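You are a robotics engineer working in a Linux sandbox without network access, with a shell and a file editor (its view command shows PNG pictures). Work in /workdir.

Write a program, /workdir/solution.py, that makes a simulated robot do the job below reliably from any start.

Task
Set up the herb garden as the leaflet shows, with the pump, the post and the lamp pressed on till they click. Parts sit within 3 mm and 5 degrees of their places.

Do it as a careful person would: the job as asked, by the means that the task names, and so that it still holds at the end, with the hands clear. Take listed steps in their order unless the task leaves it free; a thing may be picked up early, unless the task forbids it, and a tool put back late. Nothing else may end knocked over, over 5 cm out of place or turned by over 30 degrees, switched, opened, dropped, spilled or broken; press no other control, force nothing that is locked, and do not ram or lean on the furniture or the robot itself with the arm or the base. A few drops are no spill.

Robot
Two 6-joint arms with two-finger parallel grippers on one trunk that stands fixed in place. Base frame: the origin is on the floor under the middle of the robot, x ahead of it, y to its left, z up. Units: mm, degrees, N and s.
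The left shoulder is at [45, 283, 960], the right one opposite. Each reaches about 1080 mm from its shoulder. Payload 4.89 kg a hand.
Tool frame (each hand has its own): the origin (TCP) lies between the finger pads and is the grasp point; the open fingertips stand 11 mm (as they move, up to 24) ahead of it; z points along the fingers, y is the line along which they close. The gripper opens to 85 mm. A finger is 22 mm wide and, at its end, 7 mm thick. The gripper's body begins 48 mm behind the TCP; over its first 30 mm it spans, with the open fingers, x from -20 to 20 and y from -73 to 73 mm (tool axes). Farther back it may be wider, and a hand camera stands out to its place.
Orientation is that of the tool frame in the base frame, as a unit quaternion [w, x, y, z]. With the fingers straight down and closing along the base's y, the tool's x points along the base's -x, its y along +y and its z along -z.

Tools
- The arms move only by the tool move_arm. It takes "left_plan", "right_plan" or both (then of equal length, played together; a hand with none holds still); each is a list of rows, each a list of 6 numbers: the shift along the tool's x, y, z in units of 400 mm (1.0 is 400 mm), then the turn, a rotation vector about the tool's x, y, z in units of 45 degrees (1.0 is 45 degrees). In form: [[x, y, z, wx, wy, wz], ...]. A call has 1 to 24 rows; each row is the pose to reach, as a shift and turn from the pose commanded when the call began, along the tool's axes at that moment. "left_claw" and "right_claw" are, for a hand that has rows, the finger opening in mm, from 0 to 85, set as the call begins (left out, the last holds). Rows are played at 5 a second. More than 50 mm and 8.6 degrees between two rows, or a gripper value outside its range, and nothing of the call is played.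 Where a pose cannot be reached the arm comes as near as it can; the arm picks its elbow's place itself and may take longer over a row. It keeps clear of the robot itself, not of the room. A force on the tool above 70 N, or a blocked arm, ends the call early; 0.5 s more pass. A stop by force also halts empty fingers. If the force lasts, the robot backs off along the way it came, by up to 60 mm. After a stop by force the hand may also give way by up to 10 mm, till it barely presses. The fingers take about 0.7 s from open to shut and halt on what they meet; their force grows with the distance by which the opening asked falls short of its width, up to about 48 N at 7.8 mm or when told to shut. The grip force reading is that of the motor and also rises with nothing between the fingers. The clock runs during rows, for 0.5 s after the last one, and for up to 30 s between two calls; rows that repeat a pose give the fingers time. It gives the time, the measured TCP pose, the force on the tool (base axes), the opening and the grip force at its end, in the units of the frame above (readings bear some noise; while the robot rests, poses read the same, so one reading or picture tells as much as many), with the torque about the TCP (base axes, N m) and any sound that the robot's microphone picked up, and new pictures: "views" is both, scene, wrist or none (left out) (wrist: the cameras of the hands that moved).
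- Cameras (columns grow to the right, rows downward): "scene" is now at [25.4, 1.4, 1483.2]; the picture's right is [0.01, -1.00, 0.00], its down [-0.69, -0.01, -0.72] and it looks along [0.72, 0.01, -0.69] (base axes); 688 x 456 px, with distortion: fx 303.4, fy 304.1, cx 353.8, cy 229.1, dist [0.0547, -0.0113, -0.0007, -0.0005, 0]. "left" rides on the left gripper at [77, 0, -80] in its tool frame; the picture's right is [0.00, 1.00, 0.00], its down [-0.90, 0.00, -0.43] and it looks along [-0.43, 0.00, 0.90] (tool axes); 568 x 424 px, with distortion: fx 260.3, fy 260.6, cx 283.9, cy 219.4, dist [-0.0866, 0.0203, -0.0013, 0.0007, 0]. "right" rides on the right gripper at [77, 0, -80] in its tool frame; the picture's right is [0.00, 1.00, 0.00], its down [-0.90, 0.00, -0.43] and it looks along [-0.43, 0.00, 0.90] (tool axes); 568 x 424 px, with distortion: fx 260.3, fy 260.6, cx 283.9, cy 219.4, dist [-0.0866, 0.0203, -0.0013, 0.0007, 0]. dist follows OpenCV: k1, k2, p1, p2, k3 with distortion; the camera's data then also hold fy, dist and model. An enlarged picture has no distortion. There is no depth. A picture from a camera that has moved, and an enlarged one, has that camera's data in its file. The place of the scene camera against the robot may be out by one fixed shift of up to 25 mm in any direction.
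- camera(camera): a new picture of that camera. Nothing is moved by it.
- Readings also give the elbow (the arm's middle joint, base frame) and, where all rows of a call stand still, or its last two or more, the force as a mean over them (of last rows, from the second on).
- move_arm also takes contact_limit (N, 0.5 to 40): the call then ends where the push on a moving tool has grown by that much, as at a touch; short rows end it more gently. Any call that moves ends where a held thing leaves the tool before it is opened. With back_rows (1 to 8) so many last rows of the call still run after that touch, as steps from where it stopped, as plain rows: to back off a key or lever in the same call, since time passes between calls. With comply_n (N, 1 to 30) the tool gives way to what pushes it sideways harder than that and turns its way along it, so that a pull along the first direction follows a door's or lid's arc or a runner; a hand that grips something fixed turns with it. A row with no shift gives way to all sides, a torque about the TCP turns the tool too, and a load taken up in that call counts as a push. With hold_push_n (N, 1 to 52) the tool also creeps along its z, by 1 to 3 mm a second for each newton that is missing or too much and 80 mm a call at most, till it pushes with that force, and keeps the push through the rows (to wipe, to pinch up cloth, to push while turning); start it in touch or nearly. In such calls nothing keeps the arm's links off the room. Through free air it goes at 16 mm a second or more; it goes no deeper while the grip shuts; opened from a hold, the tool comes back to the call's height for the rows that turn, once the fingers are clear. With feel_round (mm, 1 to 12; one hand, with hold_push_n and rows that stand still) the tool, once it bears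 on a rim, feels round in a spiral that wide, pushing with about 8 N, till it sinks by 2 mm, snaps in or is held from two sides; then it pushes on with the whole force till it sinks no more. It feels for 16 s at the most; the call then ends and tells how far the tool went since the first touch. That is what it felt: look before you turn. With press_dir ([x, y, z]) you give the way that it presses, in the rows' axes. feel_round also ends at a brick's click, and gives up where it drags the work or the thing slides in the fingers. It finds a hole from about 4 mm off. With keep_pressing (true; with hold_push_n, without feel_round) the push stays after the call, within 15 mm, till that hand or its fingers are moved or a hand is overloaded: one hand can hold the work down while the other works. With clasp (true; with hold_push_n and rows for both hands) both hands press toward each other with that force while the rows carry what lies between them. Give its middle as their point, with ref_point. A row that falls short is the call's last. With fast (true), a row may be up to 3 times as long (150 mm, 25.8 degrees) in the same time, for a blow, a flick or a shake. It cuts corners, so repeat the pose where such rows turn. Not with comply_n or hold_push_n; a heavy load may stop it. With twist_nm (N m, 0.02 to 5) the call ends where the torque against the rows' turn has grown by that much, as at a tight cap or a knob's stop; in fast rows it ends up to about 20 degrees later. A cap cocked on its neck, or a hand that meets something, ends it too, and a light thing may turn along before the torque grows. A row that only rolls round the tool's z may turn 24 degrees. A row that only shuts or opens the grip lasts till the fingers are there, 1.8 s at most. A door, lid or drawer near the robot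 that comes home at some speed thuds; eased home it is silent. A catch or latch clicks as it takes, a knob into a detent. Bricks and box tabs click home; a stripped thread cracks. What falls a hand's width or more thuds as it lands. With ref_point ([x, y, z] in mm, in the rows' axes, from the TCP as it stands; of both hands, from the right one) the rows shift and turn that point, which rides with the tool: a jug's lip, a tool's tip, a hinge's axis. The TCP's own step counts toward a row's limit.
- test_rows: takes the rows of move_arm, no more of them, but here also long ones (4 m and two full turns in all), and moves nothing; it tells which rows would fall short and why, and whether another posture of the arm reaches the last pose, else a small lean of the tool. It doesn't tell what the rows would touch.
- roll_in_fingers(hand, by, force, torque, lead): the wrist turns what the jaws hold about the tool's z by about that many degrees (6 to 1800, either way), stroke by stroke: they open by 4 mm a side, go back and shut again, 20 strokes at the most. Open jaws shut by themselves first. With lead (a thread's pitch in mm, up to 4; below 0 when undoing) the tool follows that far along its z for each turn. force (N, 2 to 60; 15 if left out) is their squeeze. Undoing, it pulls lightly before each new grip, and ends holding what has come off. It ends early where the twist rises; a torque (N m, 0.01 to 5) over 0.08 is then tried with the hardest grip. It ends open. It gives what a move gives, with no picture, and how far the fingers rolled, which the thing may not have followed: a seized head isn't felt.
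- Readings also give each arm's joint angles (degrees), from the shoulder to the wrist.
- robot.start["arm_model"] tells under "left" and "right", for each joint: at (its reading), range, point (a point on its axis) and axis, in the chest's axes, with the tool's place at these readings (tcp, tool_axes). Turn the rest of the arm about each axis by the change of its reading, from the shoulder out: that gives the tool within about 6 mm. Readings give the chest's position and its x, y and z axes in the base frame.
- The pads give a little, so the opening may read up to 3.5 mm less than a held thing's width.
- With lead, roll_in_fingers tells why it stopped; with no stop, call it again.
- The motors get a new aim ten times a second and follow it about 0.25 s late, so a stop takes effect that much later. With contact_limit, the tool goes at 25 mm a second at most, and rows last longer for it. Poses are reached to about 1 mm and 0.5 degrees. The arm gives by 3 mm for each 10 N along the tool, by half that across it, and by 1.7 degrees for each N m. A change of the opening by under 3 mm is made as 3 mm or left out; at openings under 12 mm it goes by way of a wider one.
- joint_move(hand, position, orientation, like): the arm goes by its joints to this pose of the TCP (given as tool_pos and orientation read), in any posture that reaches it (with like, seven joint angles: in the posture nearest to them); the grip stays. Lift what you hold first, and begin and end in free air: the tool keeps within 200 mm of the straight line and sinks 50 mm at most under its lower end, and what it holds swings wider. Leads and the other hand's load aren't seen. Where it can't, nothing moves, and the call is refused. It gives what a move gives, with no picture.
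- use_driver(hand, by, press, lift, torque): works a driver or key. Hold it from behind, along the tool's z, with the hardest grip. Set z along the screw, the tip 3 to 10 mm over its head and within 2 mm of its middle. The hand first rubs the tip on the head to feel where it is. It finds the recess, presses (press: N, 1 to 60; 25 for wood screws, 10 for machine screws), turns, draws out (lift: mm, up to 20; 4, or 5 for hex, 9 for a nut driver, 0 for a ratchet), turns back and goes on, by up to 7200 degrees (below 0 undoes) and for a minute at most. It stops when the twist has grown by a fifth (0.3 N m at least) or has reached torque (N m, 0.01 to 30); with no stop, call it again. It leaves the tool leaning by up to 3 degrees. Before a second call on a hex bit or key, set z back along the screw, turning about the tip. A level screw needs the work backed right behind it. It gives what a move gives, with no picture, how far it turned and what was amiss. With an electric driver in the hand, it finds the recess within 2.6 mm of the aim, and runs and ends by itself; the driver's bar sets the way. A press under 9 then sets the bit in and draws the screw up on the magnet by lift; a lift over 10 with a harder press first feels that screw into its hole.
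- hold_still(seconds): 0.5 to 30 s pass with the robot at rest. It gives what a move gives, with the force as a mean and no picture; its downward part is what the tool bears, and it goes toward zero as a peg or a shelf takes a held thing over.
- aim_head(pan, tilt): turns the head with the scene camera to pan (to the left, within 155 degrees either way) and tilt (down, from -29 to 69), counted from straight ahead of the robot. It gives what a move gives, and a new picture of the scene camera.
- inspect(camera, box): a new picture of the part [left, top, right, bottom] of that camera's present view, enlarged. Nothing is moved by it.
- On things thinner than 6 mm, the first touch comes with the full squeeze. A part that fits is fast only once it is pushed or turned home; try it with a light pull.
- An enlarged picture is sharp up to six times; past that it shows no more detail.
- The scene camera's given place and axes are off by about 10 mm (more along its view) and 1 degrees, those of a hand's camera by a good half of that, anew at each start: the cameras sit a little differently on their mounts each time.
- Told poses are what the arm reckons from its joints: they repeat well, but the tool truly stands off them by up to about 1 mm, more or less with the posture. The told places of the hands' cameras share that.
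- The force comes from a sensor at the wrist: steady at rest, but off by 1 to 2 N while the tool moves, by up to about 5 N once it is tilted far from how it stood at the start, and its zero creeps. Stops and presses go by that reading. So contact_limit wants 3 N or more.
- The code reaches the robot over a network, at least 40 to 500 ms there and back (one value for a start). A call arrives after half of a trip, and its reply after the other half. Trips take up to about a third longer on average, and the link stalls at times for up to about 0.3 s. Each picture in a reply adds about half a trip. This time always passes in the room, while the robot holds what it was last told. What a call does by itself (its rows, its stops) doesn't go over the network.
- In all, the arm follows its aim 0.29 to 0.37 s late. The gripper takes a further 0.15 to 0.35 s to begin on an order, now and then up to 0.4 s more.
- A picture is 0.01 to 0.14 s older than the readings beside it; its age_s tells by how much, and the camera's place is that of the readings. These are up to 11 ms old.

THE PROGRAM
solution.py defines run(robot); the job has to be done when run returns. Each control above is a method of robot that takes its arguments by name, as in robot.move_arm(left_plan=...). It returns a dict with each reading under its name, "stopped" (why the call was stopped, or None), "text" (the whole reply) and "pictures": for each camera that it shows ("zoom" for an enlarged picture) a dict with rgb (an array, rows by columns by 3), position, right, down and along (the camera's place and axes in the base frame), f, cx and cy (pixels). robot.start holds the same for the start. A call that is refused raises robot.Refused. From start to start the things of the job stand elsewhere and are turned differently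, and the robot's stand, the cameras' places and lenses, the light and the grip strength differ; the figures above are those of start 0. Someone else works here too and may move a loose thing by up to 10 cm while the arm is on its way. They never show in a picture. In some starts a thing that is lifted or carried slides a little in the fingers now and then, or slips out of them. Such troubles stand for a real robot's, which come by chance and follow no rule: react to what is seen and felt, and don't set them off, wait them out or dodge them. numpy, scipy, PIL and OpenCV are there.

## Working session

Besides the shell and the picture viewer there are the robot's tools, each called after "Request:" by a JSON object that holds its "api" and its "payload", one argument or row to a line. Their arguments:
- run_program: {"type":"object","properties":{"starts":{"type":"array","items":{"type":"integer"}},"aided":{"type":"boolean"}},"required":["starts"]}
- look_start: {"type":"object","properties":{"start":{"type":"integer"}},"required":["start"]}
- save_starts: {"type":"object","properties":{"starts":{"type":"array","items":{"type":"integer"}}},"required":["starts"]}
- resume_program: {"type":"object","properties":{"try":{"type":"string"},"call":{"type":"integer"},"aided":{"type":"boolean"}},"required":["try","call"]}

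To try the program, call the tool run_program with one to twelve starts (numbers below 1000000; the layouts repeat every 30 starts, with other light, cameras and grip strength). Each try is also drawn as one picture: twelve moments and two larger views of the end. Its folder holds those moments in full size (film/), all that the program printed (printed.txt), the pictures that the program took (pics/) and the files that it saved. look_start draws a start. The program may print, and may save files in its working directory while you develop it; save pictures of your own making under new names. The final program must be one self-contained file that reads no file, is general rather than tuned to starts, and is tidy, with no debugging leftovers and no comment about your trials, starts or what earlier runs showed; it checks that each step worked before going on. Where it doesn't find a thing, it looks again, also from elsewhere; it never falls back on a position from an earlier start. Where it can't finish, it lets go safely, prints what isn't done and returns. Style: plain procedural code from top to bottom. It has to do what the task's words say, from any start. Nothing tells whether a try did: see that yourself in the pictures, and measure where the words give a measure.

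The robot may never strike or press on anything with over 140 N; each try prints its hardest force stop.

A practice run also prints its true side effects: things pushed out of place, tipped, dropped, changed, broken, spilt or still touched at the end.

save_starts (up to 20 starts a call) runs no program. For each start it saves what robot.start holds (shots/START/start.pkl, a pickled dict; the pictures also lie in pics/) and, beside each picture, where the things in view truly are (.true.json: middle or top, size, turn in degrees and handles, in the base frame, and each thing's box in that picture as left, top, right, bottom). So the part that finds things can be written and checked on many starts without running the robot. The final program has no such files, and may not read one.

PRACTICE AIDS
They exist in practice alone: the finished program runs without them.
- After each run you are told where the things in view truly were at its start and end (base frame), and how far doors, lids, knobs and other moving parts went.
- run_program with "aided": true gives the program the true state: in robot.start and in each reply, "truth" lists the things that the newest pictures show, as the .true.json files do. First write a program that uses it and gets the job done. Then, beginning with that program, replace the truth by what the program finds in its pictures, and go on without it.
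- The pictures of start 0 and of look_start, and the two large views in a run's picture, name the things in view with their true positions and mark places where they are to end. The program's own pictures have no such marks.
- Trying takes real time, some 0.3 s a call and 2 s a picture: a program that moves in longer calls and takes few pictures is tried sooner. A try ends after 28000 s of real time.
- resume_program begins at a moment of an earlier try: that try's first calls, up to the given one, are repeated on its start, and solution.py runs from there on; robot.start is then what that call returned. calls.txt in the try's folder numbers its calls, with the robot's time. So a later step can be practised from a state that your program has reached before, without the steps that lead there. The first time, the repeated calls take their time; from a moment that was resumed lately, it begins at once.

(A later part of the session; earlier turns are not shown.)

```bash
cd /workdir; cat src/c_fit.py src/d_things.py
```

```text
# ---------------------------------------------------------------- outlines: rows of (point, tangent) in a thing's frame

def line(start, end, step=5):
    start, end = np.array(start, float), np.array(end, float)
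    count = max(2, int(norm(end - start) / step))
    return np.c_[start + (np.arange(count)[:, None] + .5) / count * (end - start), np.tile(unit(end - start), (count, 1))]


def ring(centre, radius, count=20):
    angle = (np.arange(count) + .5) * 2 * np.pi / count
    outward = np.c_[np.cos(angle), np.sin(angle), 0 * angle]
    return np.c_[centre + radius * outward, np.cross(UP, outward)]


def frame(centre, a, b, radius=0, step=5):
    """A level rectangle with half sides a and b and rounded corners."""
    rows = [line((radius - a, s * b, 0), (a - radius, s * b, 0), step) for s in (1, -1)]
    rows += [line((s * a, radius - b, 0), (s * a, b - radius, 0), step) for s in (1, -1)]
    if radius:
        corners = ring(0, radius, 16)
        corners[:, :2] += np.sign(corners[:, :2]) * [a - radius, b - radius]
        rows.append(corners)
    return np.vstack(rows) + np.r_[centre, 0, 0, 0]


FINGER = np.vstack([line(a, b, 1.5) for a, b in [
    ((-10.4, 42.8, -25.7), (-10.4, 42.8, -1.7)), ((7.6, 42.35, 9.3), (-2.4, 42.35, 9.3)), ((11.6, 44, 6.8), (11.6, 48, 6.8)),
    ((11.6, 49.2, 4.3), (11.6, 49.2, -1.7)), ((7.6, 56.15, -13.7), (7.6, 56.15, -24.7)),
    ((-10.4, 43.3, -27.2), (-10.4, 44.7, -27.2))]])
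FINGERS = np.vstack([FINGER, FINGER * [1, -1, 1, 1, -1, 1]])


def nearest_edges(picture, T, rows, reach):
    """For each outline row: its normal in the picture, the pixels along it to a clear edge, and that edge's weight."""
    pixels = project(picture, apply(T, rows[:, :3]))
    along = unit(project(picture, apply(T, rows[:, :3] + rows[:, 3:] / 2)) - pixels)
    normals = along[:, ::-1] * [1, -1]
    steps = np.arange(-np.ceil(reach) - 1, np.ceil(reach) + 1.1, .5)
    spots = pixels[:, None] + steps[:, None] * normals[:, None]
    profile = sum(sample(picture['soft'], spots + k * along[:, None]) for k in (-1.5, 0, 1.5)) / 3
    slope = norm(profile[:, 2:] - profile[:, :-2], axis=2)
    seen = np.isfinite(slope[:, slope.shape[1] // 2])
    slope = np.nan_to_num(slope, nan=99)
    before, middle, after = slope[:, :-2], slope[:, 1:-1], slope[:, 2:]
    merit = np.sqrt(middle) * (middle > before) * (middle >= after) * (middle < 99) * np.exp(-.5 * (steps[2:-2] / reach) ** 2)
    best = np.arange(len(rows)), merit.argmax(1)
    offsets = steps[2:-2][best[1]] + .25 * (before - after)[best] / np.minimum((before - 2 * middle + after)[best], -1e-6)
    return normals, offsets, seen * (merit[best] > 0) * np.clip((middle[best] - .08) / .3, 0, 1), seen


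def edge_equations(picture, T, rows, reach):
    """Weighted linear equations for a small shift and turn of a thing in its own frame."""
    normals, offsets, weights, _ = nearest_edges(picture, T, rows, reach)
    relative = inv(camera(picture)) @ T
    d = apply(relative, rows[:, :3])
    pull = picture['f'] / d[:, 2:] * np.c_[normals, -(normals * d[:, :2]).sum(1) / d[:, 2]] @ relative[:3, :3]
    return np.c_[pull, np.radians(np.cross(rows[:, :3], pull))], offsets, weights


def refine(pictures, T, outline, slack, reaches=(6, 4, 3, 2, 1.5)):
    """Fit a pose to the edges in the pictures; slack is how far it may move along and about its own axes."""
    prior, moved = 1 / np.square(slack), np.zeros(6)
    for reach in reaches:
        parts = [edge_equations(p, T, outline(apply(inv(T), camera(p)[:3, 3])), reach) for p in pictures]
        matrix, offsets, weights = (np.concatenate(column) for column in zip(*parts))
        step = np.zeros(6)
        for scale in reach * np.array([1, .6, .4, .3, .3]):
            weighted = matrix.T * weights / (1 + ((offsets - matrix @ step) / scale) ** 2) / 4
            step = np.linalg.solve(weighted @ matrix + np.diag(prior), weighted @ offsets - prior * moved)
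        moved += step
        T = T @ pose(step[:3], Rotation.from_rotvec(step[3:], degrees=True).as_matrix())
    return T


def support(pictures, T, outline):
    """The share of an outline that lies on clear edges."""
    hits, total = 0, 1e-9
    for p in pictures:
        _, offsets, weights, seen = nearest_edges(p, T, outline(apply(inv(T), camera(p)[:3, 3])), 1.5)
        hits, total = hits + (weights * np.exp(-.5 * offsets ** 2)).sum(), total + seen.sum()
    return hits / max(total, 25)


def match_fingers(picture):
    """Find where the camera sits on its mount from the look of the open fingers."""
    hand = picture['hand']
    MOUNT[hand] = DRAWN_MOUNT
    view = apply(inv(DRAWN_MOUNT), FINGERS[:, :3])
    inner = apply(inv(DRAWN_MOUNT), np.where(FINGERS[:, 1:2] > 0, 1, -1) * [0, 47, 0] + [2, 0, -10])
    inward = np.cross(view, FINGERS[:, 3:] @ DRAWN_MOUNT[:3, :3])
    inward = unit(inward * (inward * (inner - view)).sum(1, keepdims=True))
    moves = grid(np.arange(-18, 18.1), np.arange(-18, 18.1), np.arange(-18, 18.1, 3))
    light = np.minimum(picture['soft'].mean(2), 9)
    outside, inside = (sample(light, project(picture, apply(camera(picture), view + k * inward - moves[:, None])))
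                       for k in (-1.2, 1.2))
    MOUNT[hand] = DRAWN_MOUNT @ pose(moves[np.argmax(np.nan_to_num(outside - inside).mean(1))])
    seen = refine([picture], picture['tool'], lambda eye: FINGERS, [FREE] * 3 + [2] * 3, (6, 4, 3, 2, 2))
    MOUNT[hand] = inv(seen) @ camera(picture)
    return support([picture], picture['tool'], lambda eye: FINGERS)

# ---------------------------------------------------------------- the things
# Tank, deck and lamp share their axes when assembled: x along the tank, y toward the socket.
# Their origins lie in the middle of the rim, of the plate's top and of the lamp bar's top.
# A round part and the post have their origin in the middle of the foot.

LEVEL = {'tank': 824.2, 'deck': 754.5, 'rack': 748.2, 'card': 735.}
SOCKET = np.array([0., 80., 0.])
HOLDER = shift(0, 90, -13)      # the post in the rack
HOLES = [(-85, 24), (0, 24), (85, 24), (-42.5, -26), (42.5, -26)]
FILL_HOLE = (103, -30)
PLACE = {'pump': (-100.3, -27.4, -81.8), 'deck': (0, 0, 4.5), 'post': (0, 80, -34.2), 'lamp': (0, 0, 180.3)}    # in the tank
SUNK = {'green': 48, 'yellow': 48, 'plug': 44, 'dome': 0, 'cap': 12}                                  # below the deck's top
BASKET = [(9.7, 0), (13.5, 48), (17, 48), (17, 57.5)]
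PROFILE = {'green': BASKET, 'yellow': BASKET,
           'plug': [(6.3, 0), (7.75, 1.8), (10.3, 44), (10.3, 64)],
           'dome': [(20, 0), (19.6, 23), (18.6, 27.5), (16.7, 31), (13, 33.5), (8, 35)],
           'cap': [(7.4, 0), (9.4, 3), (9.8, 12), (15, 12), (15, 14), (12.5, 14.5), (12.5, 27.5)],
           'pump': [(17, 0), (17, 39.5), (14, 41), (14, 66), (12, 68)]}
MARKS = {'green': [(12, 58)], 'yellow': [(12, 58)], 'plug': [], 'dome': [(18.6, 0)], 'cap': [], 'pump': [(17, 27), (12, 68)]}
BLOCKS = {'lamp': [((0, 0, -6), (119.5, 24.5, 5.5)), ((0, 58, -8), (15.6, 33.5, 6.5)), ((0, 80, -24.2), (16, 12, 9.7))],
          'post': [((0, 0, 190), (10, 6, 10)), ((0, 0, 105), (10, 6, 75)), ((0, 0, 16.5), (10, 6, 13.5))]}
SOCKET_TOP = np.vstack([frame(SOCKET, 10.2, 6.2, 0, 2), line((-18, 93, 0), (18, 93, 0), 3)]
                       + [line((x, 68, 0), (x, 93, 0), 3) for x in (-18, 18)])
FLAT = {'tank': np.vstack([frame((0, 0, 0), 135, 65, 15), frame((0, 0, 0), 132, 62, 12), SOCKET_TOP]),
        'socket': SOCKET_TOP, 'seat': ring(PLACE['pump'], 20, 56),
        'deck': np.vstack([frame((0, 0, 0), 135, 65, 15, 8), ring(FILL_HOLE + (0,), 10.2)] + [ring(h + (0,), 13.75) for h in HOLES]),
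        'rack': np.vstack([frame((0, 0, 0), 140, 125, 0, 8), ring((-108, 90, 0), 10.3, 12)]
                          + [ring((x, y, 0), r, 8) for x in range(-108, 109, 54) for y, r in ((-95, 12), (-40, 9))]),
        'card': frame((0, 0, 0), 145, 145, 0, 8)}
# Boxes (centre, half sides, corner radius) that the hands keep clear of.
BULK = {'tank': [((0, y, -47), (135, 1.5, 47)) for y in (-63.5, 63.5)] + [((x, 0, -47), (1.5, 65, 47)) for x in (-133.5, 133.5)]
        + [((0, 79, -47), (18, 14, 47)), ((0, 0, -90), (135, 65, 4))],
        'deck': [((0, 0, -6), (120, 50, 6), 15), ((0, -26, 8.7), (6, 19, 8.7))],
        'rack': [((0, 0, -9), (140, 125, 9)), ((0, 90, 11), (17, 13, 11)), ((100, 90, 5), (0, 0, 5), 6)],
        'card': [((0, 0, -2), (145, 145, 2))],
        'leaflet': [((148, 0, -30), (152, 214, 34))],
        'corner': [((0, -1020, 0), (3000, 1000, 3000))], **BLOCKS}
# Tops on which a small part may come to rest: half sides and height.
TOPS = {'rack': (140, 125, 0), 'card': (145, 145, 0), 'tank': (132, 62, -88), 'deck': (135, 65, 0)}


def size_of(kind):
    """Largest radius and height of a round part."""
    return np.max(PROFILE[kind], 0)


def middle_of(kind, T):
    """The point by which a thing is looked at."""
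    return apply(T, (0, 0, size_of(kind)[1] / 2 if kind in PROFILE else 170 * (kind == 'post')))


def sight_lines(rows, eye):
    return rows[:, None, :3] + unit(eye - rows[:, :3])[:, None] * np.r_[1, 2:70:2.][:, None]


def round_outline(kind, eye):
    """The edges of a round part that show from an eye in its own frame."""
    radii, heights = np.transpose(PROFILE[kind])
    corners = np.vstack([(0, 0), PROFILE[kind], (0, heights[-1])])
    normals = unit(np.diff(corners, axis=0))[:, ::-1] * [1, -1]
    across = ring(0, 1, 28)[:, :3] @ eye
    facing = normals[:, :1] * (across - corners[:-1, :1]) + normals[:, 1:] * (eye[2] - corners[:-1, 1:]) > 0
    rows = [ring((0, 0, z), r, 28) for r, z in MARKS[kind]]
    for k, (r, z) in enumerate(PROFILE[kind]):
        sharp = normals[k, 0] * normals[k + 1, 1] - normals[k, 1] * normals[k + 1, 0] > .9
        rows.append(ring((0, 0, z), r, 28)[(facing[k] != facing[k + 1]) | (sharp & facing[k])])
        cosine = (r - normals[k + 1, 1] * (eye[2] - z) / max(normals[k + 1, 0], 1e-6)) / (norm(eye[:2]) + 1e-6)
        if abs(cosine) < 1 and k + 1 < len(radii) and heights[k + 1] > z + 2:
            for angle in np.arctan2(eye[1], eye[0]) + np.arccos(cosine) * np.array([1, -1]):
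                ends = [(a * np.cos(angle), a * np.sin(angle), b) for a, b in corners[k + 1:k + 3]]
                rows.append(line(*ends, 3))
    rows = np.vstack(rows)
    rays = sight_lines(rows, eye)
    return rows[(norm(rays[..., :2], axis=2) > np.interp(rays[..., 2], heights, radii, 0, 0) - .3).all(1)]


def block_outline(kind, eye):
    """The edges of a thing made of boxes that show from an eye in its own frame."""
    rows = []
    for centre, half in BLOCKS[kind]:
        for axis in range(3):
            for signs in grid((-1, 1), (-1, 1)):
                rows.append(line(*(centre + np.insert(signs, axis, end) * half for end in (-1, 1)), 4))
    rows = np.vstack(rows)
    solids = [solid(np.eye(4), *block) for block in BLOCKS[kind]]
    return rows[gaps(sight_lines(rows, eye), solids).min(1) > -.1]


def flat_outline(kind, eye):
    """The edges of a top; for the tank also the pump's seat, for the deck also the plate's lower edges."""
    rows = FLAT[kind]
    if kind in ('tank', 'seat'):
        seat = FLAT['seat']
        at_rim = seat[:, :3] + (eye - seat[:, :3]) * (seat[:, 2:3] / (seat[:, 2:3] - eye[2]))
        seat = seat[(np.abs(at_rim[:, :2]) < (130, 60)).all(1)]
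        return seat if kind == 'seat' else np.vstack([rows, seat])
    if kind == 'deck':
        border = frame((0, 0, -4), 135, 65, 15, 8)
        outward = border[:, :2] - np.clip(border[:, :2], (-120, -50), (120, 50))
        return np.vstack([rows, border[(unit(outward) * (eye - border[:, :3])[:, :2]).sum(1) > .2 * eye[2]]])
    return rows


def outline_of(kind):
    shape = flat_outline if kind in FLAT else round_outline if kind in PROFILE else block_outline
    return lambda eye: shape(kind, eye)


def moved(outline, T):
    """An outline as it appears in a frame in which the thing has the pose T."""
    def rows_from(eye):
        rows = outline(apply(inv(T), eye))
        return np.c_[apply(T, rows[:, :3]), rows[:, 3:] @ T[:3, :3].T]
    return rows_from


def bodies_of(kind, T):
    """Convex bodies, as arrays of points, that cover a thing."""
    if kind in PROFILE:
        return [apply(T, np.vstack([ring((0, 0, z), r, 16)[:, :3] for r, z in PROFILE[kind]]))]
    return [apply(T, box[0] + grid(*[(-1, 1)] * 3) * np.add(box[1], [*box[2:] * 2, 0, 0, 0][:3])) for box in BULK[kind]]


def solids_of(kind, T):
    if kind in PROFILE:
        radius, height = size_of(kind)
        return [solid(T, (0, 0, height / 2), (0, 0, height / 2), radius)]
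    return [solid(T, *box) for box in BULK[kind]]


def balls_of(kind, T):
    """Balls (x, y, z, radius) that fill out a thing."""
    if kind in PROFILE:
        radius, height = size_of(kind)
        points = np.vstack([ring((0, 0, z), radius - 4, 8)[:, :3] for z in np.linspace(4, height - 4, 4)])
    else:
        reaches = [np.maximum(np.add(box[1], [*box[2:] * 2, 0, 0, 0][:3]) - 4, 0) for box in BULK[kind]]
        points = np.vstack([box[0] + grid(*[np.linspace(-r, r, int(r / 22 + 1.9)) for r in reach])
                            for box, reach in zip(BULK[kind], reaches)])
    return np.c_[apply(T, points), np.full(len(points), 4)]


def load_balls(hand):
    return balls_of(HELD[hand]['kind'], HELD[hand]['pose']) if hand in HELD else np.empty((0, 4))


def known(*kinds, fitted=None):
    return [thing for thing in THINGS if (thing['kind'] in kinds or not kinds) and fitted in (None, thing['fitted'])]


def where(kind):
    return known(kind)[0]['pose']


def forget(things):
    THINGS[:] = [thing for thing in THINGS if not any(thing is other for other in things)]


def note(kind, T, fitted=False):
    THINGS.append({'kind': kind, 'pose': T, 'fitted': fitted})
    return THINGS[-1]


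def obstacles(but=()):
    """What the hands have to keep clear of, but for some things; the table comes first."""
    solids = [solid(np.eye(4), (0, 0, TABLE - 50), (3000, 3000, 50 if known('rack') else 260))]
    return solids + [box for thing in THINGS if not any(thing is other for other in but)
                     for box in solids_of(thing['kind'], thing['pose'])]


def surroundings(hand):
    """The obstacles and the other hand."""
    return obstacles() + [solid(tool(OTHER[hand]), (20, 0, -125), (50, 30, 135), 45)]
```

```bash
cd /workdir; cat src/e_find.py src/f_hold.py
```

```text
# ---------------------------------------------------------------- finding things

def ramp(values, low, high):
    return np.clip((values - low) / (high - low), 0, 1)


def learn_colours(pictures):
    """Take the bare table's colour as the reference for a camera."""
    logs = np.log(np.concatenate([p['rgb'][::4, ::4].reshape(-1, 3) for p in pictures]) + 6)
    logs = logs[logs[:, 0] - logs[:, 2] > .2]
    wood = np.median(logs[logs.mean(1) > np.median(logs.mean(1))], 0)
    WOOD[pictures[0]['hand']] = wood - wood.mean()


def likeness(picture, kind):
    """For each pixel, from 0 to 1, how well its colour suits a kind of thing."""
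    if not picture['maps']:
        r, g, b = np.moveaxis(cv2.GaussianBlur(np.log(picture['rgb'] + 6), (0, 0), 1) - WOOD[picture['hand']], 2, 0)
        blue, green, light = b - r, g - (r + b) / 2, (r + g + b) / 3
        light = light - np.nanpercentile(np.r_[light[::4, ::4].ravel(), 0], 75)
        grey = ramp(blue, .65, .5) * ramp(green, .16, .08)
        maps = {'green': ramp(green, .07, .18) * ramp(green + .45 * blue, .1, .2),
                'yellow': ramp(blue, -.12, -.3) * ramp(green + .25 * blue, -.03, .03) * ramp(green + .45 * blue, .2, .1),
                'plug': ramp(light, -.75, -1.1) * ramp(blue, .05, -.05) * ramp(green, .1, .03),
                'dome': grey * ramp(blue + 3.9 * green, .05, .13) * ramp(blue, -.05, .03) * ramp(light, -1.2, -.8),
                'cap': ramp(blue, .6, 1),
                'pump': np.maximum(ramp(blue, .5, .8), ramp(blue, 0, .12) * ramp(light, -.55, -.85)) * ramp(green, .1, .03),
                'post': ramp(blue, -.4, -.7) * ramp(green + .25 * blue, -.05, -.15),
                'lamp': grey * ramp(blue, .06, .14) * ramp(light, -.3, -.05),
                'leaflet': ramp(blue, .1, .2) * ramp(light, -1.1, -.7),
                'table': ramp(blue, .2, .12) * ramp(light, -1.2, -.8)}
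        picture['maps'] = {name: values.astype('f4') for name, values in maps.items()}
    return picture['maps'][kind]


def scan(layer, template, attitudes, low, high, cell):
    """Slide a template over an area in each attitude. Returns the locally best poses and their scores, best first.

    layer(points) rates a level grid of points; template(attitude) gives points and their weights.
    """
    templates = [template(A) for A in attitudes]
    edge = int(max(np.abs(points[:, :2]).max() for points, _ in templates) / cell) + 2
    nx, ny = ((np.array(high) - low) / cell).astype(int) + 1
    floor = grid(np.arange(-edge, nx + edge), np.arange(-edge, ny + edge), [0]).reshape(nx + 2 * edge, -1, 3) * cell + [*low, 0]
    layers, best, which = {}, np.full((nx, ny), -9.), np.zeros((nx, ny), int)
    for k, (points, weights) in enumerate(templates):
        total = 0
        for (i, j, z), weight in zip(np.round(points / [cell, cell, 4]).astype(int) + [edge, edge, 0], weights.tolist()):
            if z not in layers:
                layers[z] = layer(floor + 4 * z * UP)
            total = total + weight * layers[z][i:i + nx, j:j + ny]
        which[total.real > best] = k
        best = np.maximum(best, total.real)
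    peaks = np.argwhere(best == ndimage.maximum_filter(best, int(24 / cell) | 1))
    peaks = sorted(peaks.tolist(), key=lambda p: -best[p[0], p[1]])[:30]
    return [(shift(low[0] + i * cell, low[1] + j * cell, 0) @ attitudes[which[i, j]], best[i, j]) for i, j in peaks]


def votes(pictures, kind):
    """A layer function: how well the pictures agree that points have the colour of a kind."""
    def layer(points):
        values = np.array([sample(likeness(p, kind), project(p, points)) for p in pictures])
        return ((np.nansum(values, 0) / np.maximum(np.isfinite(values).sum(0), min(len(pictures), 1.3))) ** 2).astype('f4')
    return layer


def region(inside, outside):
    weights = np.r_[np.full(len(inside), 1 / len(inside)), np.full(len(outside), -1 / len(outside))]
    return lambda A: (apply(A, np.vstack([inside[:, :3], outside[:, :3]])), weights)


def find_flat(pictures, kind, low, high, level=None):
    """The pose of the tank, deck, rack or card, from the directions of edges in the plane of its top."""
    def layer(points):
        total = 0
        for p in pictures:
            view = cv2.GaussianBlur(sample(p['soft'], project(p, points)), (0, 0), .6)
            slope = np.nan_to_num(np.gradient(view, axis=0) + 1j * np.gradient(view, axis=1))
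            double = (slope ** 2).sum(2)
            total = total + double / (np.abs(double) + .04)
        return ndimage.gaussian_filter(total / len(pictures), .7).astype('c8')

    def template(A):
        rows = FLAT[kind][::2]
        tangents = rows[:, 3:] @ A[:3, :3].T
        return apply(A, rows[:, :3]), -(tangents[:, 0] - 1j * tangents[:, 1]) ** 2 / len(rows)

    found = scan(layer, template, [flat((level or LEVEL[kind]) * UP, yaw) for yaw in range(0, 360, 3)], low, high, 3)
    starts = [T @ turn('z', angle) for T, _ in found[:3] for angle in (0, 180)]
    return best_fit(pictures, kind, starts, (FREE, FREE, 2, 1, 1, FREE) if kind == 'deck' else LEVELLED)


def best_fit(pictures, kind, starts, slack, reaches=(6, 4, 3, 2, 1.5)):
    fits = [refine(pictures, T, outline_of(kind), slack, reaches) for T in starts]
    scores = [support(pictures, T, outline_of(kind)) for T in fits]
    return fits[np.argmax(scores)], max(scores)


def find_lamp(pictures, low, high):
    inside = np.vstack([grid(range(-110, 111, 20), (-14, 14), [-4]), grid((-7, 7), (38, 53, 68, 83), [-4])])
    outside = np.vstack([grid(range(-110, 111, 20), [-37], [-8]), grid((-105, -80, -55, -32, 32, 55, 80, 105), [37], [-8]),
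                         grid((-131, 131), (-12, 12), [-8]), grid((-30, 30), (55, 70, 85), [-8])])
    rests = [(752, 15), (761, 8), (772, 0)]
    attitudes = [flat(z * UP, yaw) @ turn('x', tilt) for yaw in range(0, 360, 4) for z, tilt in rests]
    found = scan(votes(pictures, 'lamp'), region(inside, outside), attitudes, low, high, 4)
    starts = [flat((*T[:2, 3], z), yaw_of(T)) @ turn('x', tilt) @ turn('y', roll)
              for T, _ in found[:1] for z, tilt in rests for roll in (-6, 0, 6)]
    return best_fit(pictures, 'lamp', starts, [FREE] * 3 + [8] * 3, (9, 7, 5, 4, 3, 2, 1.5))


def find_post(pictures, low, high):
    """The post: in its holder, or lying with its orange top at the likeliest spot."""
    starts = [where('rack') @ HOLDER]
    for level in (TABLE + 8, LEVEL['rack'] + 8):
        top = scan(votes(pictures, 'post'), region(ring(0, 5, 6), ring(0, 22, 12)), [pose(level * UP)], low, high, 2.5)[0][0]
        lying = [top @ turn('z', yaw) @ turn('y', 90) @ turn('z', roll) @ shift(0, 0, -190) for yaw in range(0, 360, 5) for roll in (0, 90)]
        starts += sorted(lying, key=lambda T: -support([coarser(p, T[:3, 3], .4) for p in pictures], T, outline_of('post')))[:4]
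    return best_fit(pictures, 'post', starts, (6, 6, 6, 3, 3, 3), (9, 7, 5, 4, 3, 2, 1.5))


def find_leaflet(pictures, low, high):
    inside, outside = (frame((148, 0, 0), 148 + k, 210 + k, 0, 35) for k in (-7, 9))
    attitudes = [flat((TABLE + 3) * UP, yaw) @ turn('y', -62) for yaw in range(-45, 46, 3)]
    return scan(votes(pictures, 'leaflet'), region(inside, outside), attitudes, low, high, 6)[0]


def find_corner(pictures):
    """The front right corner of the table."""
    bare = votes(pictures, 'table')(grid(range(450, 1000, 5), range(-750, 250, 5), [TABLE]).reshape(110, 200, 3)) > .3
    front = 450 + 5 * np.argmax(bare[:, 70:].mean(1) > .3)
    return shift(front, -750 + 5 * np.argmax(bare[50:].mean(0) > .3), TABLE)


def levels_at(spot):
    """The heights at which a small part near a spot may rest."""
    levels, covered = [], False
    for thing in known(*TOPS):
        T, top = thing['pose'], TOPS[thing['kind']]
        beyond = (np.abs(apply(inv(T), (*spot, T[2, 3]))[:2]) - top[:2]).max()
        levels += [round(T[2, 3] + top[2])] * bool(beyond < 15)
        covered = covered or beyond < -25
    return sorted(levels + [TABLE] * (not covered))


def attitudes_of(kind, level):
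    """The ways in which a round part can rest on a level, in groups; each has its middle over the origin."""
    height = size_of(kind)[1]
    tilt = {'green': 81.4, 'yellow': 81.4, 'plug': 87, 'cap': 101}.get(kind, 90)
    axle = max(r * np.sin(np.radians(tilt)) - (z - height / 2) * np.cos(np.radians(tilt)) for r, z in PROFILE[kind])
    ways = [(0, height / 2), (180, height / 2), (tilt, axle)]
    if abs(level - LEVEL['rack']) < 4 and kind not in ('dome', 'pump'):
        ways += [(0, height / 2 - 13)]
    if level == TABLE and kind == 'pump':
        ways += [(68, 27), (114, 27)]
    return [[flat((level + z) * UP, yaw) @ turn('y', tilt) @ shift(0, 0, -height / 2)
             for yaw in range(0, 360, 15 if tilt % 180 else 360)] for tilt, z in ways]


def contrast(pictures, kind, T):
    """How much more the colour of a kind shows just inside a round part's outline than around it."""
    hull, total = bodies_of(kind, T)[0], np.zeros(4)
    for p in pictures:
        corners = cv2.convexHull(project(p, hull))[:, 0]
        lengths = np.r_[0, np.cumsum(norm(corners - np.roll(corners, -1, 0), axis=1))]
        border = np.transpose([np.interp(np.linspace(0, lengths[-1], 41), lengths, np.r_[c, c[0]]) for c in corners.T])
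        outward = unit(np.diff(border, axis=0))[:, ::-1] * [1, -1] * p['f'] / norm(camera(p)[:3, 3] - T[:3, 3])
        inner, outer = (sample(likeness(p, kind), (border[1:] + border[:-1]) / 2 + k * outward) for k in (-3.5, 3))
        total += [np.nansum(inner), np.isfinite(inner).sum(), np.nansum(outer), np.isfinite(outer).sum()]
    return total[0] / max(total[1], 30) - total[2] / max(total[3], 30)


def belief(pictures, kind, T):
    return (support(pictures, T, outline_of(kind)) + contrast(pictures, kind, T)) / 2


def settle(pictures, kind, T, reaches=(4, 3, 2, 1.5)):
    """Fit a round part that stands or lies near a pose."""
    slack = (4, 4, 1, .5, .5, FIXED) if abs(T[2, 2]) > .95 else (2, 4, 4, 8, 4, FIXED)
    return refine(pictures, T, outline_of(kind), slack, reaches)


def find_round(pictures, kind, low, high, count):
    """The likeliest parts of a round kind in an area, as (pose, belief), best first."""
    radius, height = size_of(kind)
    inside = np.vstack([ring((0, 0, z), np.interp(z, *np.transpose(PROFILE[kind])[::-1]) - 4, 6)
                        for z in np.linspace(5, height - 5, 4)])
    outside = np.vstack([ring((0, 0, z), radius + 6, 10) for z in (4, height / 2, height - 4)]
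                        + [ring((0, 0, z), radius / 2, 3) for z in (-7, height + 7)])
    layer, template = votes(pictures, kind), region(inside, outside)
    levels = {level for spot in grid(*np.linspace(low, high, 7).T) for level in levels_at(spot)}
    attitudes = [A for level in levels for group in attitudes_of(kind, level) for A in group[::2]]
    found = []
    for rough, score in scan(layer, template, attitudes, low, high, 2.5)[:2 * count + 2]:
        spot = middle_of(kind, rough)[:2]
        if score < .1:
            break
        starts = [scan(layer, template, half, spot - 16, spot + 16, 2)[0][0] for level in levels_at(spot)
                  for group in attitudes_of(kind, level) for half in (group[:12], group[12:]) if half]
        fits = [settle(pictures, kind, T) for T in starts]
        best = middle_of(kind, max(fits, key=lambda T: belief(pictures, kind, T)))
        fits += [settle(pictures, kind, shift(*best[:2], T[2, 3])) for T in starts if T[2, 2] > .99]
        beliefs = [belief(pictures, kind, T) + .04 * (T[2, 2] > .95) for T in fits]
        found.append((settle(pictures, kind, fits[np.argmax(beliefs)]), max(beliefs)))
    found.sort(key=lambda fit: -fit[1])
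    return [(T, score) for k, (T, score) in enumerate(found)
            if all(norm(middle_of(kind, T) - middle_of(kind, U)) > 1.8 * radius for U, _ in found[:k])]

# ---------------------------------------------------------------- choosing holds

SQUEEZE = {'green': 4, 'yellow': 4, 'plug': 5.5, 'dome': 4.5, 'cap': 6}     # all else is held with full force
# Heights on a round part: of the fingertips in a hold from the top (and their rise with its slant), of a hold from the side.
GRIP = {'green': (47.5, 4, 20), 'yellow': (47.5, 4, 20), 'plug': (48, 4, 22), 'dome': (8, 6, 12), 'cap': (16, 7, 0),
        'pump': (49, 4, 17)}
# How far over its place a thing is lined up, and how far over it the hand arrives and takes a first look.
HOVER = {'green': 58, 'yellow': 58, 'plug': 63, 'dome': 20, 'cap': 20, 'pump': 22, 'deck': 22, 'post': 43, 'lamp': 28, 'tank': 12}
ARRIVAL = dict({kind: height + 20 for kind, height in HOVER.items()}, pump=90)


def holds(kind, way='top'):
    """All holds on a thing from its top, side or foot: tool poses in its frame, widths, and how awkward they are."""
    slants = (0, 12, -12, 24, -24, 36, -36)
    if kind in PROFILE:
        tips, rise, waist = GRIP[kind]
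        radii, heights = np.transpose(PROFILE[kind])
        if way == 'top':
            width = 2 * np.interp(tips + 5, heights, radii)
            rows = [((0, 0, tips + rise * np.tan(np.radians(abs(s)))), 0, width, yaw, s, 0) for s in slants for yaw in range(0, 360, 15)]
        elif way == 'side':
            width = 2 * np.interp(waist + 8, heights, radii)
            rows = [((0, 0, waist), min(width / 2 - 4, 9) - abs(s) / 6, width, yaw, s, side)
                    for s in slants for side in (90, -90) for yaw in range(0, 360, 10)]
        else:
            width = 2 * np.interp(10, heights, radii)
            rows = [((0, 0, 11 if kind == 'cap' else 14), 0, width, yaw, s, 180) for s in slants for yaw in range(0, 360, 15)]
    else:
        pinches = {'tank': [((0, 77.5, -15), 12, 31, 0)],
                   'deck': [((0, -26, 10), 6, 12, 90), ((0, -26, 10), 6, 38, 0)],
                   'post': [((0, 0, 188), 12, 12, 0), ((0, 0, 188), 12, 20, 90)],
                   'lamp': [((0, y, -8), 9, 32, 90) for y in (76, 52)]}[kind]
        rows = [(point, depth - abs(s) / 8, width, yaw + flip, s, 0) for point, depth, width, yaw in pinches
                for flip in (0, 180) for s in slants]
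    tools = np.array([pose(point) @ pointing_down(yaw, slant + base) @ shift(0, 0, depth - fingertip(width))
                      for point, depth, width, yaw, slant, base in rows])
    awkward = np.array([abs(row[4]) for row in rows], float)
    if kind == 'lamp':
        awkward += 14 * (tools[:, 1, 0] < 0) + np.array([6 * (row[0][1] < 70) for row in rows])
    return tools, np.array([row[2] for row in rows], float), awkward


def symmetries(kind):
    """The turns of a thing about its own axis that make no difference."""
    return np.array([turn('z', yaw) for yaw in range(0, 360, 15 if kind in PROFILE else 180 if kind == 'post' else 360)])


def raised(poses, height):
    lifted = np.array(poses)
    lifted[..., 2, 3] += height
    return lifted


def backed(poses, distance):
    """Tool poses drawn back from a hold: as nearly upward as the jaws allow."""
    jaws = poses[..., :3, 1]
    result = np.array(poses)
    result[..., :3, 3] += distance * unit(UP - jaws * jaws[..., 2:])
    return result


def room_at(hand, poses, width, spread, solids, floor=0):
    """Clearance, up to 8 mm, of a hand on its way down to each pose; -50 where it cannot get there."""
    room = np.where(reachable(hand, poses, 4) & reachable(hand, backed(poses, 65), 0), 8., -50)
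    for distance, grip in [(0, width), (0, width + spread)] + [(d, width + spread) for d in (6, 20, 40, 65)]:
        live = room > -12
        if live.any():
            gap = clearance(hand, backed(poses[live], max(distance, floor)), gripper_balls(grip), solids)
            room[live] = np.minimum(room[live], gap + 6 * (distance + floor == 0))
    return room


def view_of(target, poses, solids):
    """How clear, up to 15 mm, the camera's line of sight to a target is from each tool pose."""
    eyes = (poses @ DRAWN_MOUNT)[:, :3, 3]
    return gaps(target + unit(eyes - target)[:, None] * np.arange(30, 150, 8)[:, None], solids).min(1).clip(0, 15)


def least_strain(hand, kind, places, tools, awkward):
    """For each place of a thing, the awkwardness of the easiest of some holds that reaches it."""
    options = (symmetries(kind)[:, None] @ tools).reshape(-1, 4, 4)
    poses = (raised(places, ARRIVAL[kind] + 5)[:, None] @ options).reshape(-1, 4, 4)
    possible = reachable(hand, poses, 8, 165).reshape(len(places), -1)
    return np.where(possible, np.resize(awkward, len(options)), 99).min(1)


def placeable(hand, kind, place, tools, widths):
    """For each hold, the clearance with which the hand can best put the thing in its place."""
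    if kind in PROFILE and len(tools) > 24:
        return np.repeat(placeable(hand, kind, place, tools[::24], widths[::24]), 24)
    return np.array([placings(hand, kind, place, hold, width)[1].max() for hold, width in zip(tools, widths)])


def placings(hand, kind, place, hold, width):
    """The tool poses that put a held thing in its place, and the clearance of each."""
    poses = place @ symmetries(kind) @ hold
    room = room_at(hand, poses, width, 8, obstacles(known(kind, fitted=False)), 12)
    return poses, np.where(reachable(hand, raised(poses, ARRIVAL[kind]), 3), room, -50)


def way_up(T):
    return 'top' if T[2, 2] > .8 else 'foot' if T[2, 2] < -.8 else 'side'


def hold_options(hand, thing, place=None):
    """Holds on a thing where it lies, with their widths, finger spreads and merits."""
    kind, T, way = thing['kind'], thing['pose'], way_up(thing['pose'])
    tools, widths, awkward = holds(kind, way)
    poses = T @ tools
    lean = angle_between(poses[:, :3, 2], -UP)
    merit = -.1 * np.maximum(awkward, lean) - .003 * np.abs(wrist_spin(hand, poses)) - 100 * (lean > 42)
    if way == 'side':
        merit -= 1.5 * (tools[:, 2, 0] > 0)
    if place is not None and way == 'top':
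        merit += np.minimum(placeable(hand, kind, place, tools, widths) - 5, 0) * 2
    solids, rooms = obstacles([thing]), np.full((2, len(tools)), -50.)
    merit += .1 * (view_of(middle_of(kind, T), backed(poses, 55), solids) - 15) * (kind in PROFILE)
    for width in set(widths):
        rows = (widths == width) & (merit > -60)
        for k, spread in enumerate((16, 8)):
            rooms[k, rows] = room_at(hand, poses[rows], width, spread, solids) - 2 * k if rows.any() else 0
    return tools, widths, np.array([16, 8])[rooms.argmax(0)], merit + rooms.max(0)
```

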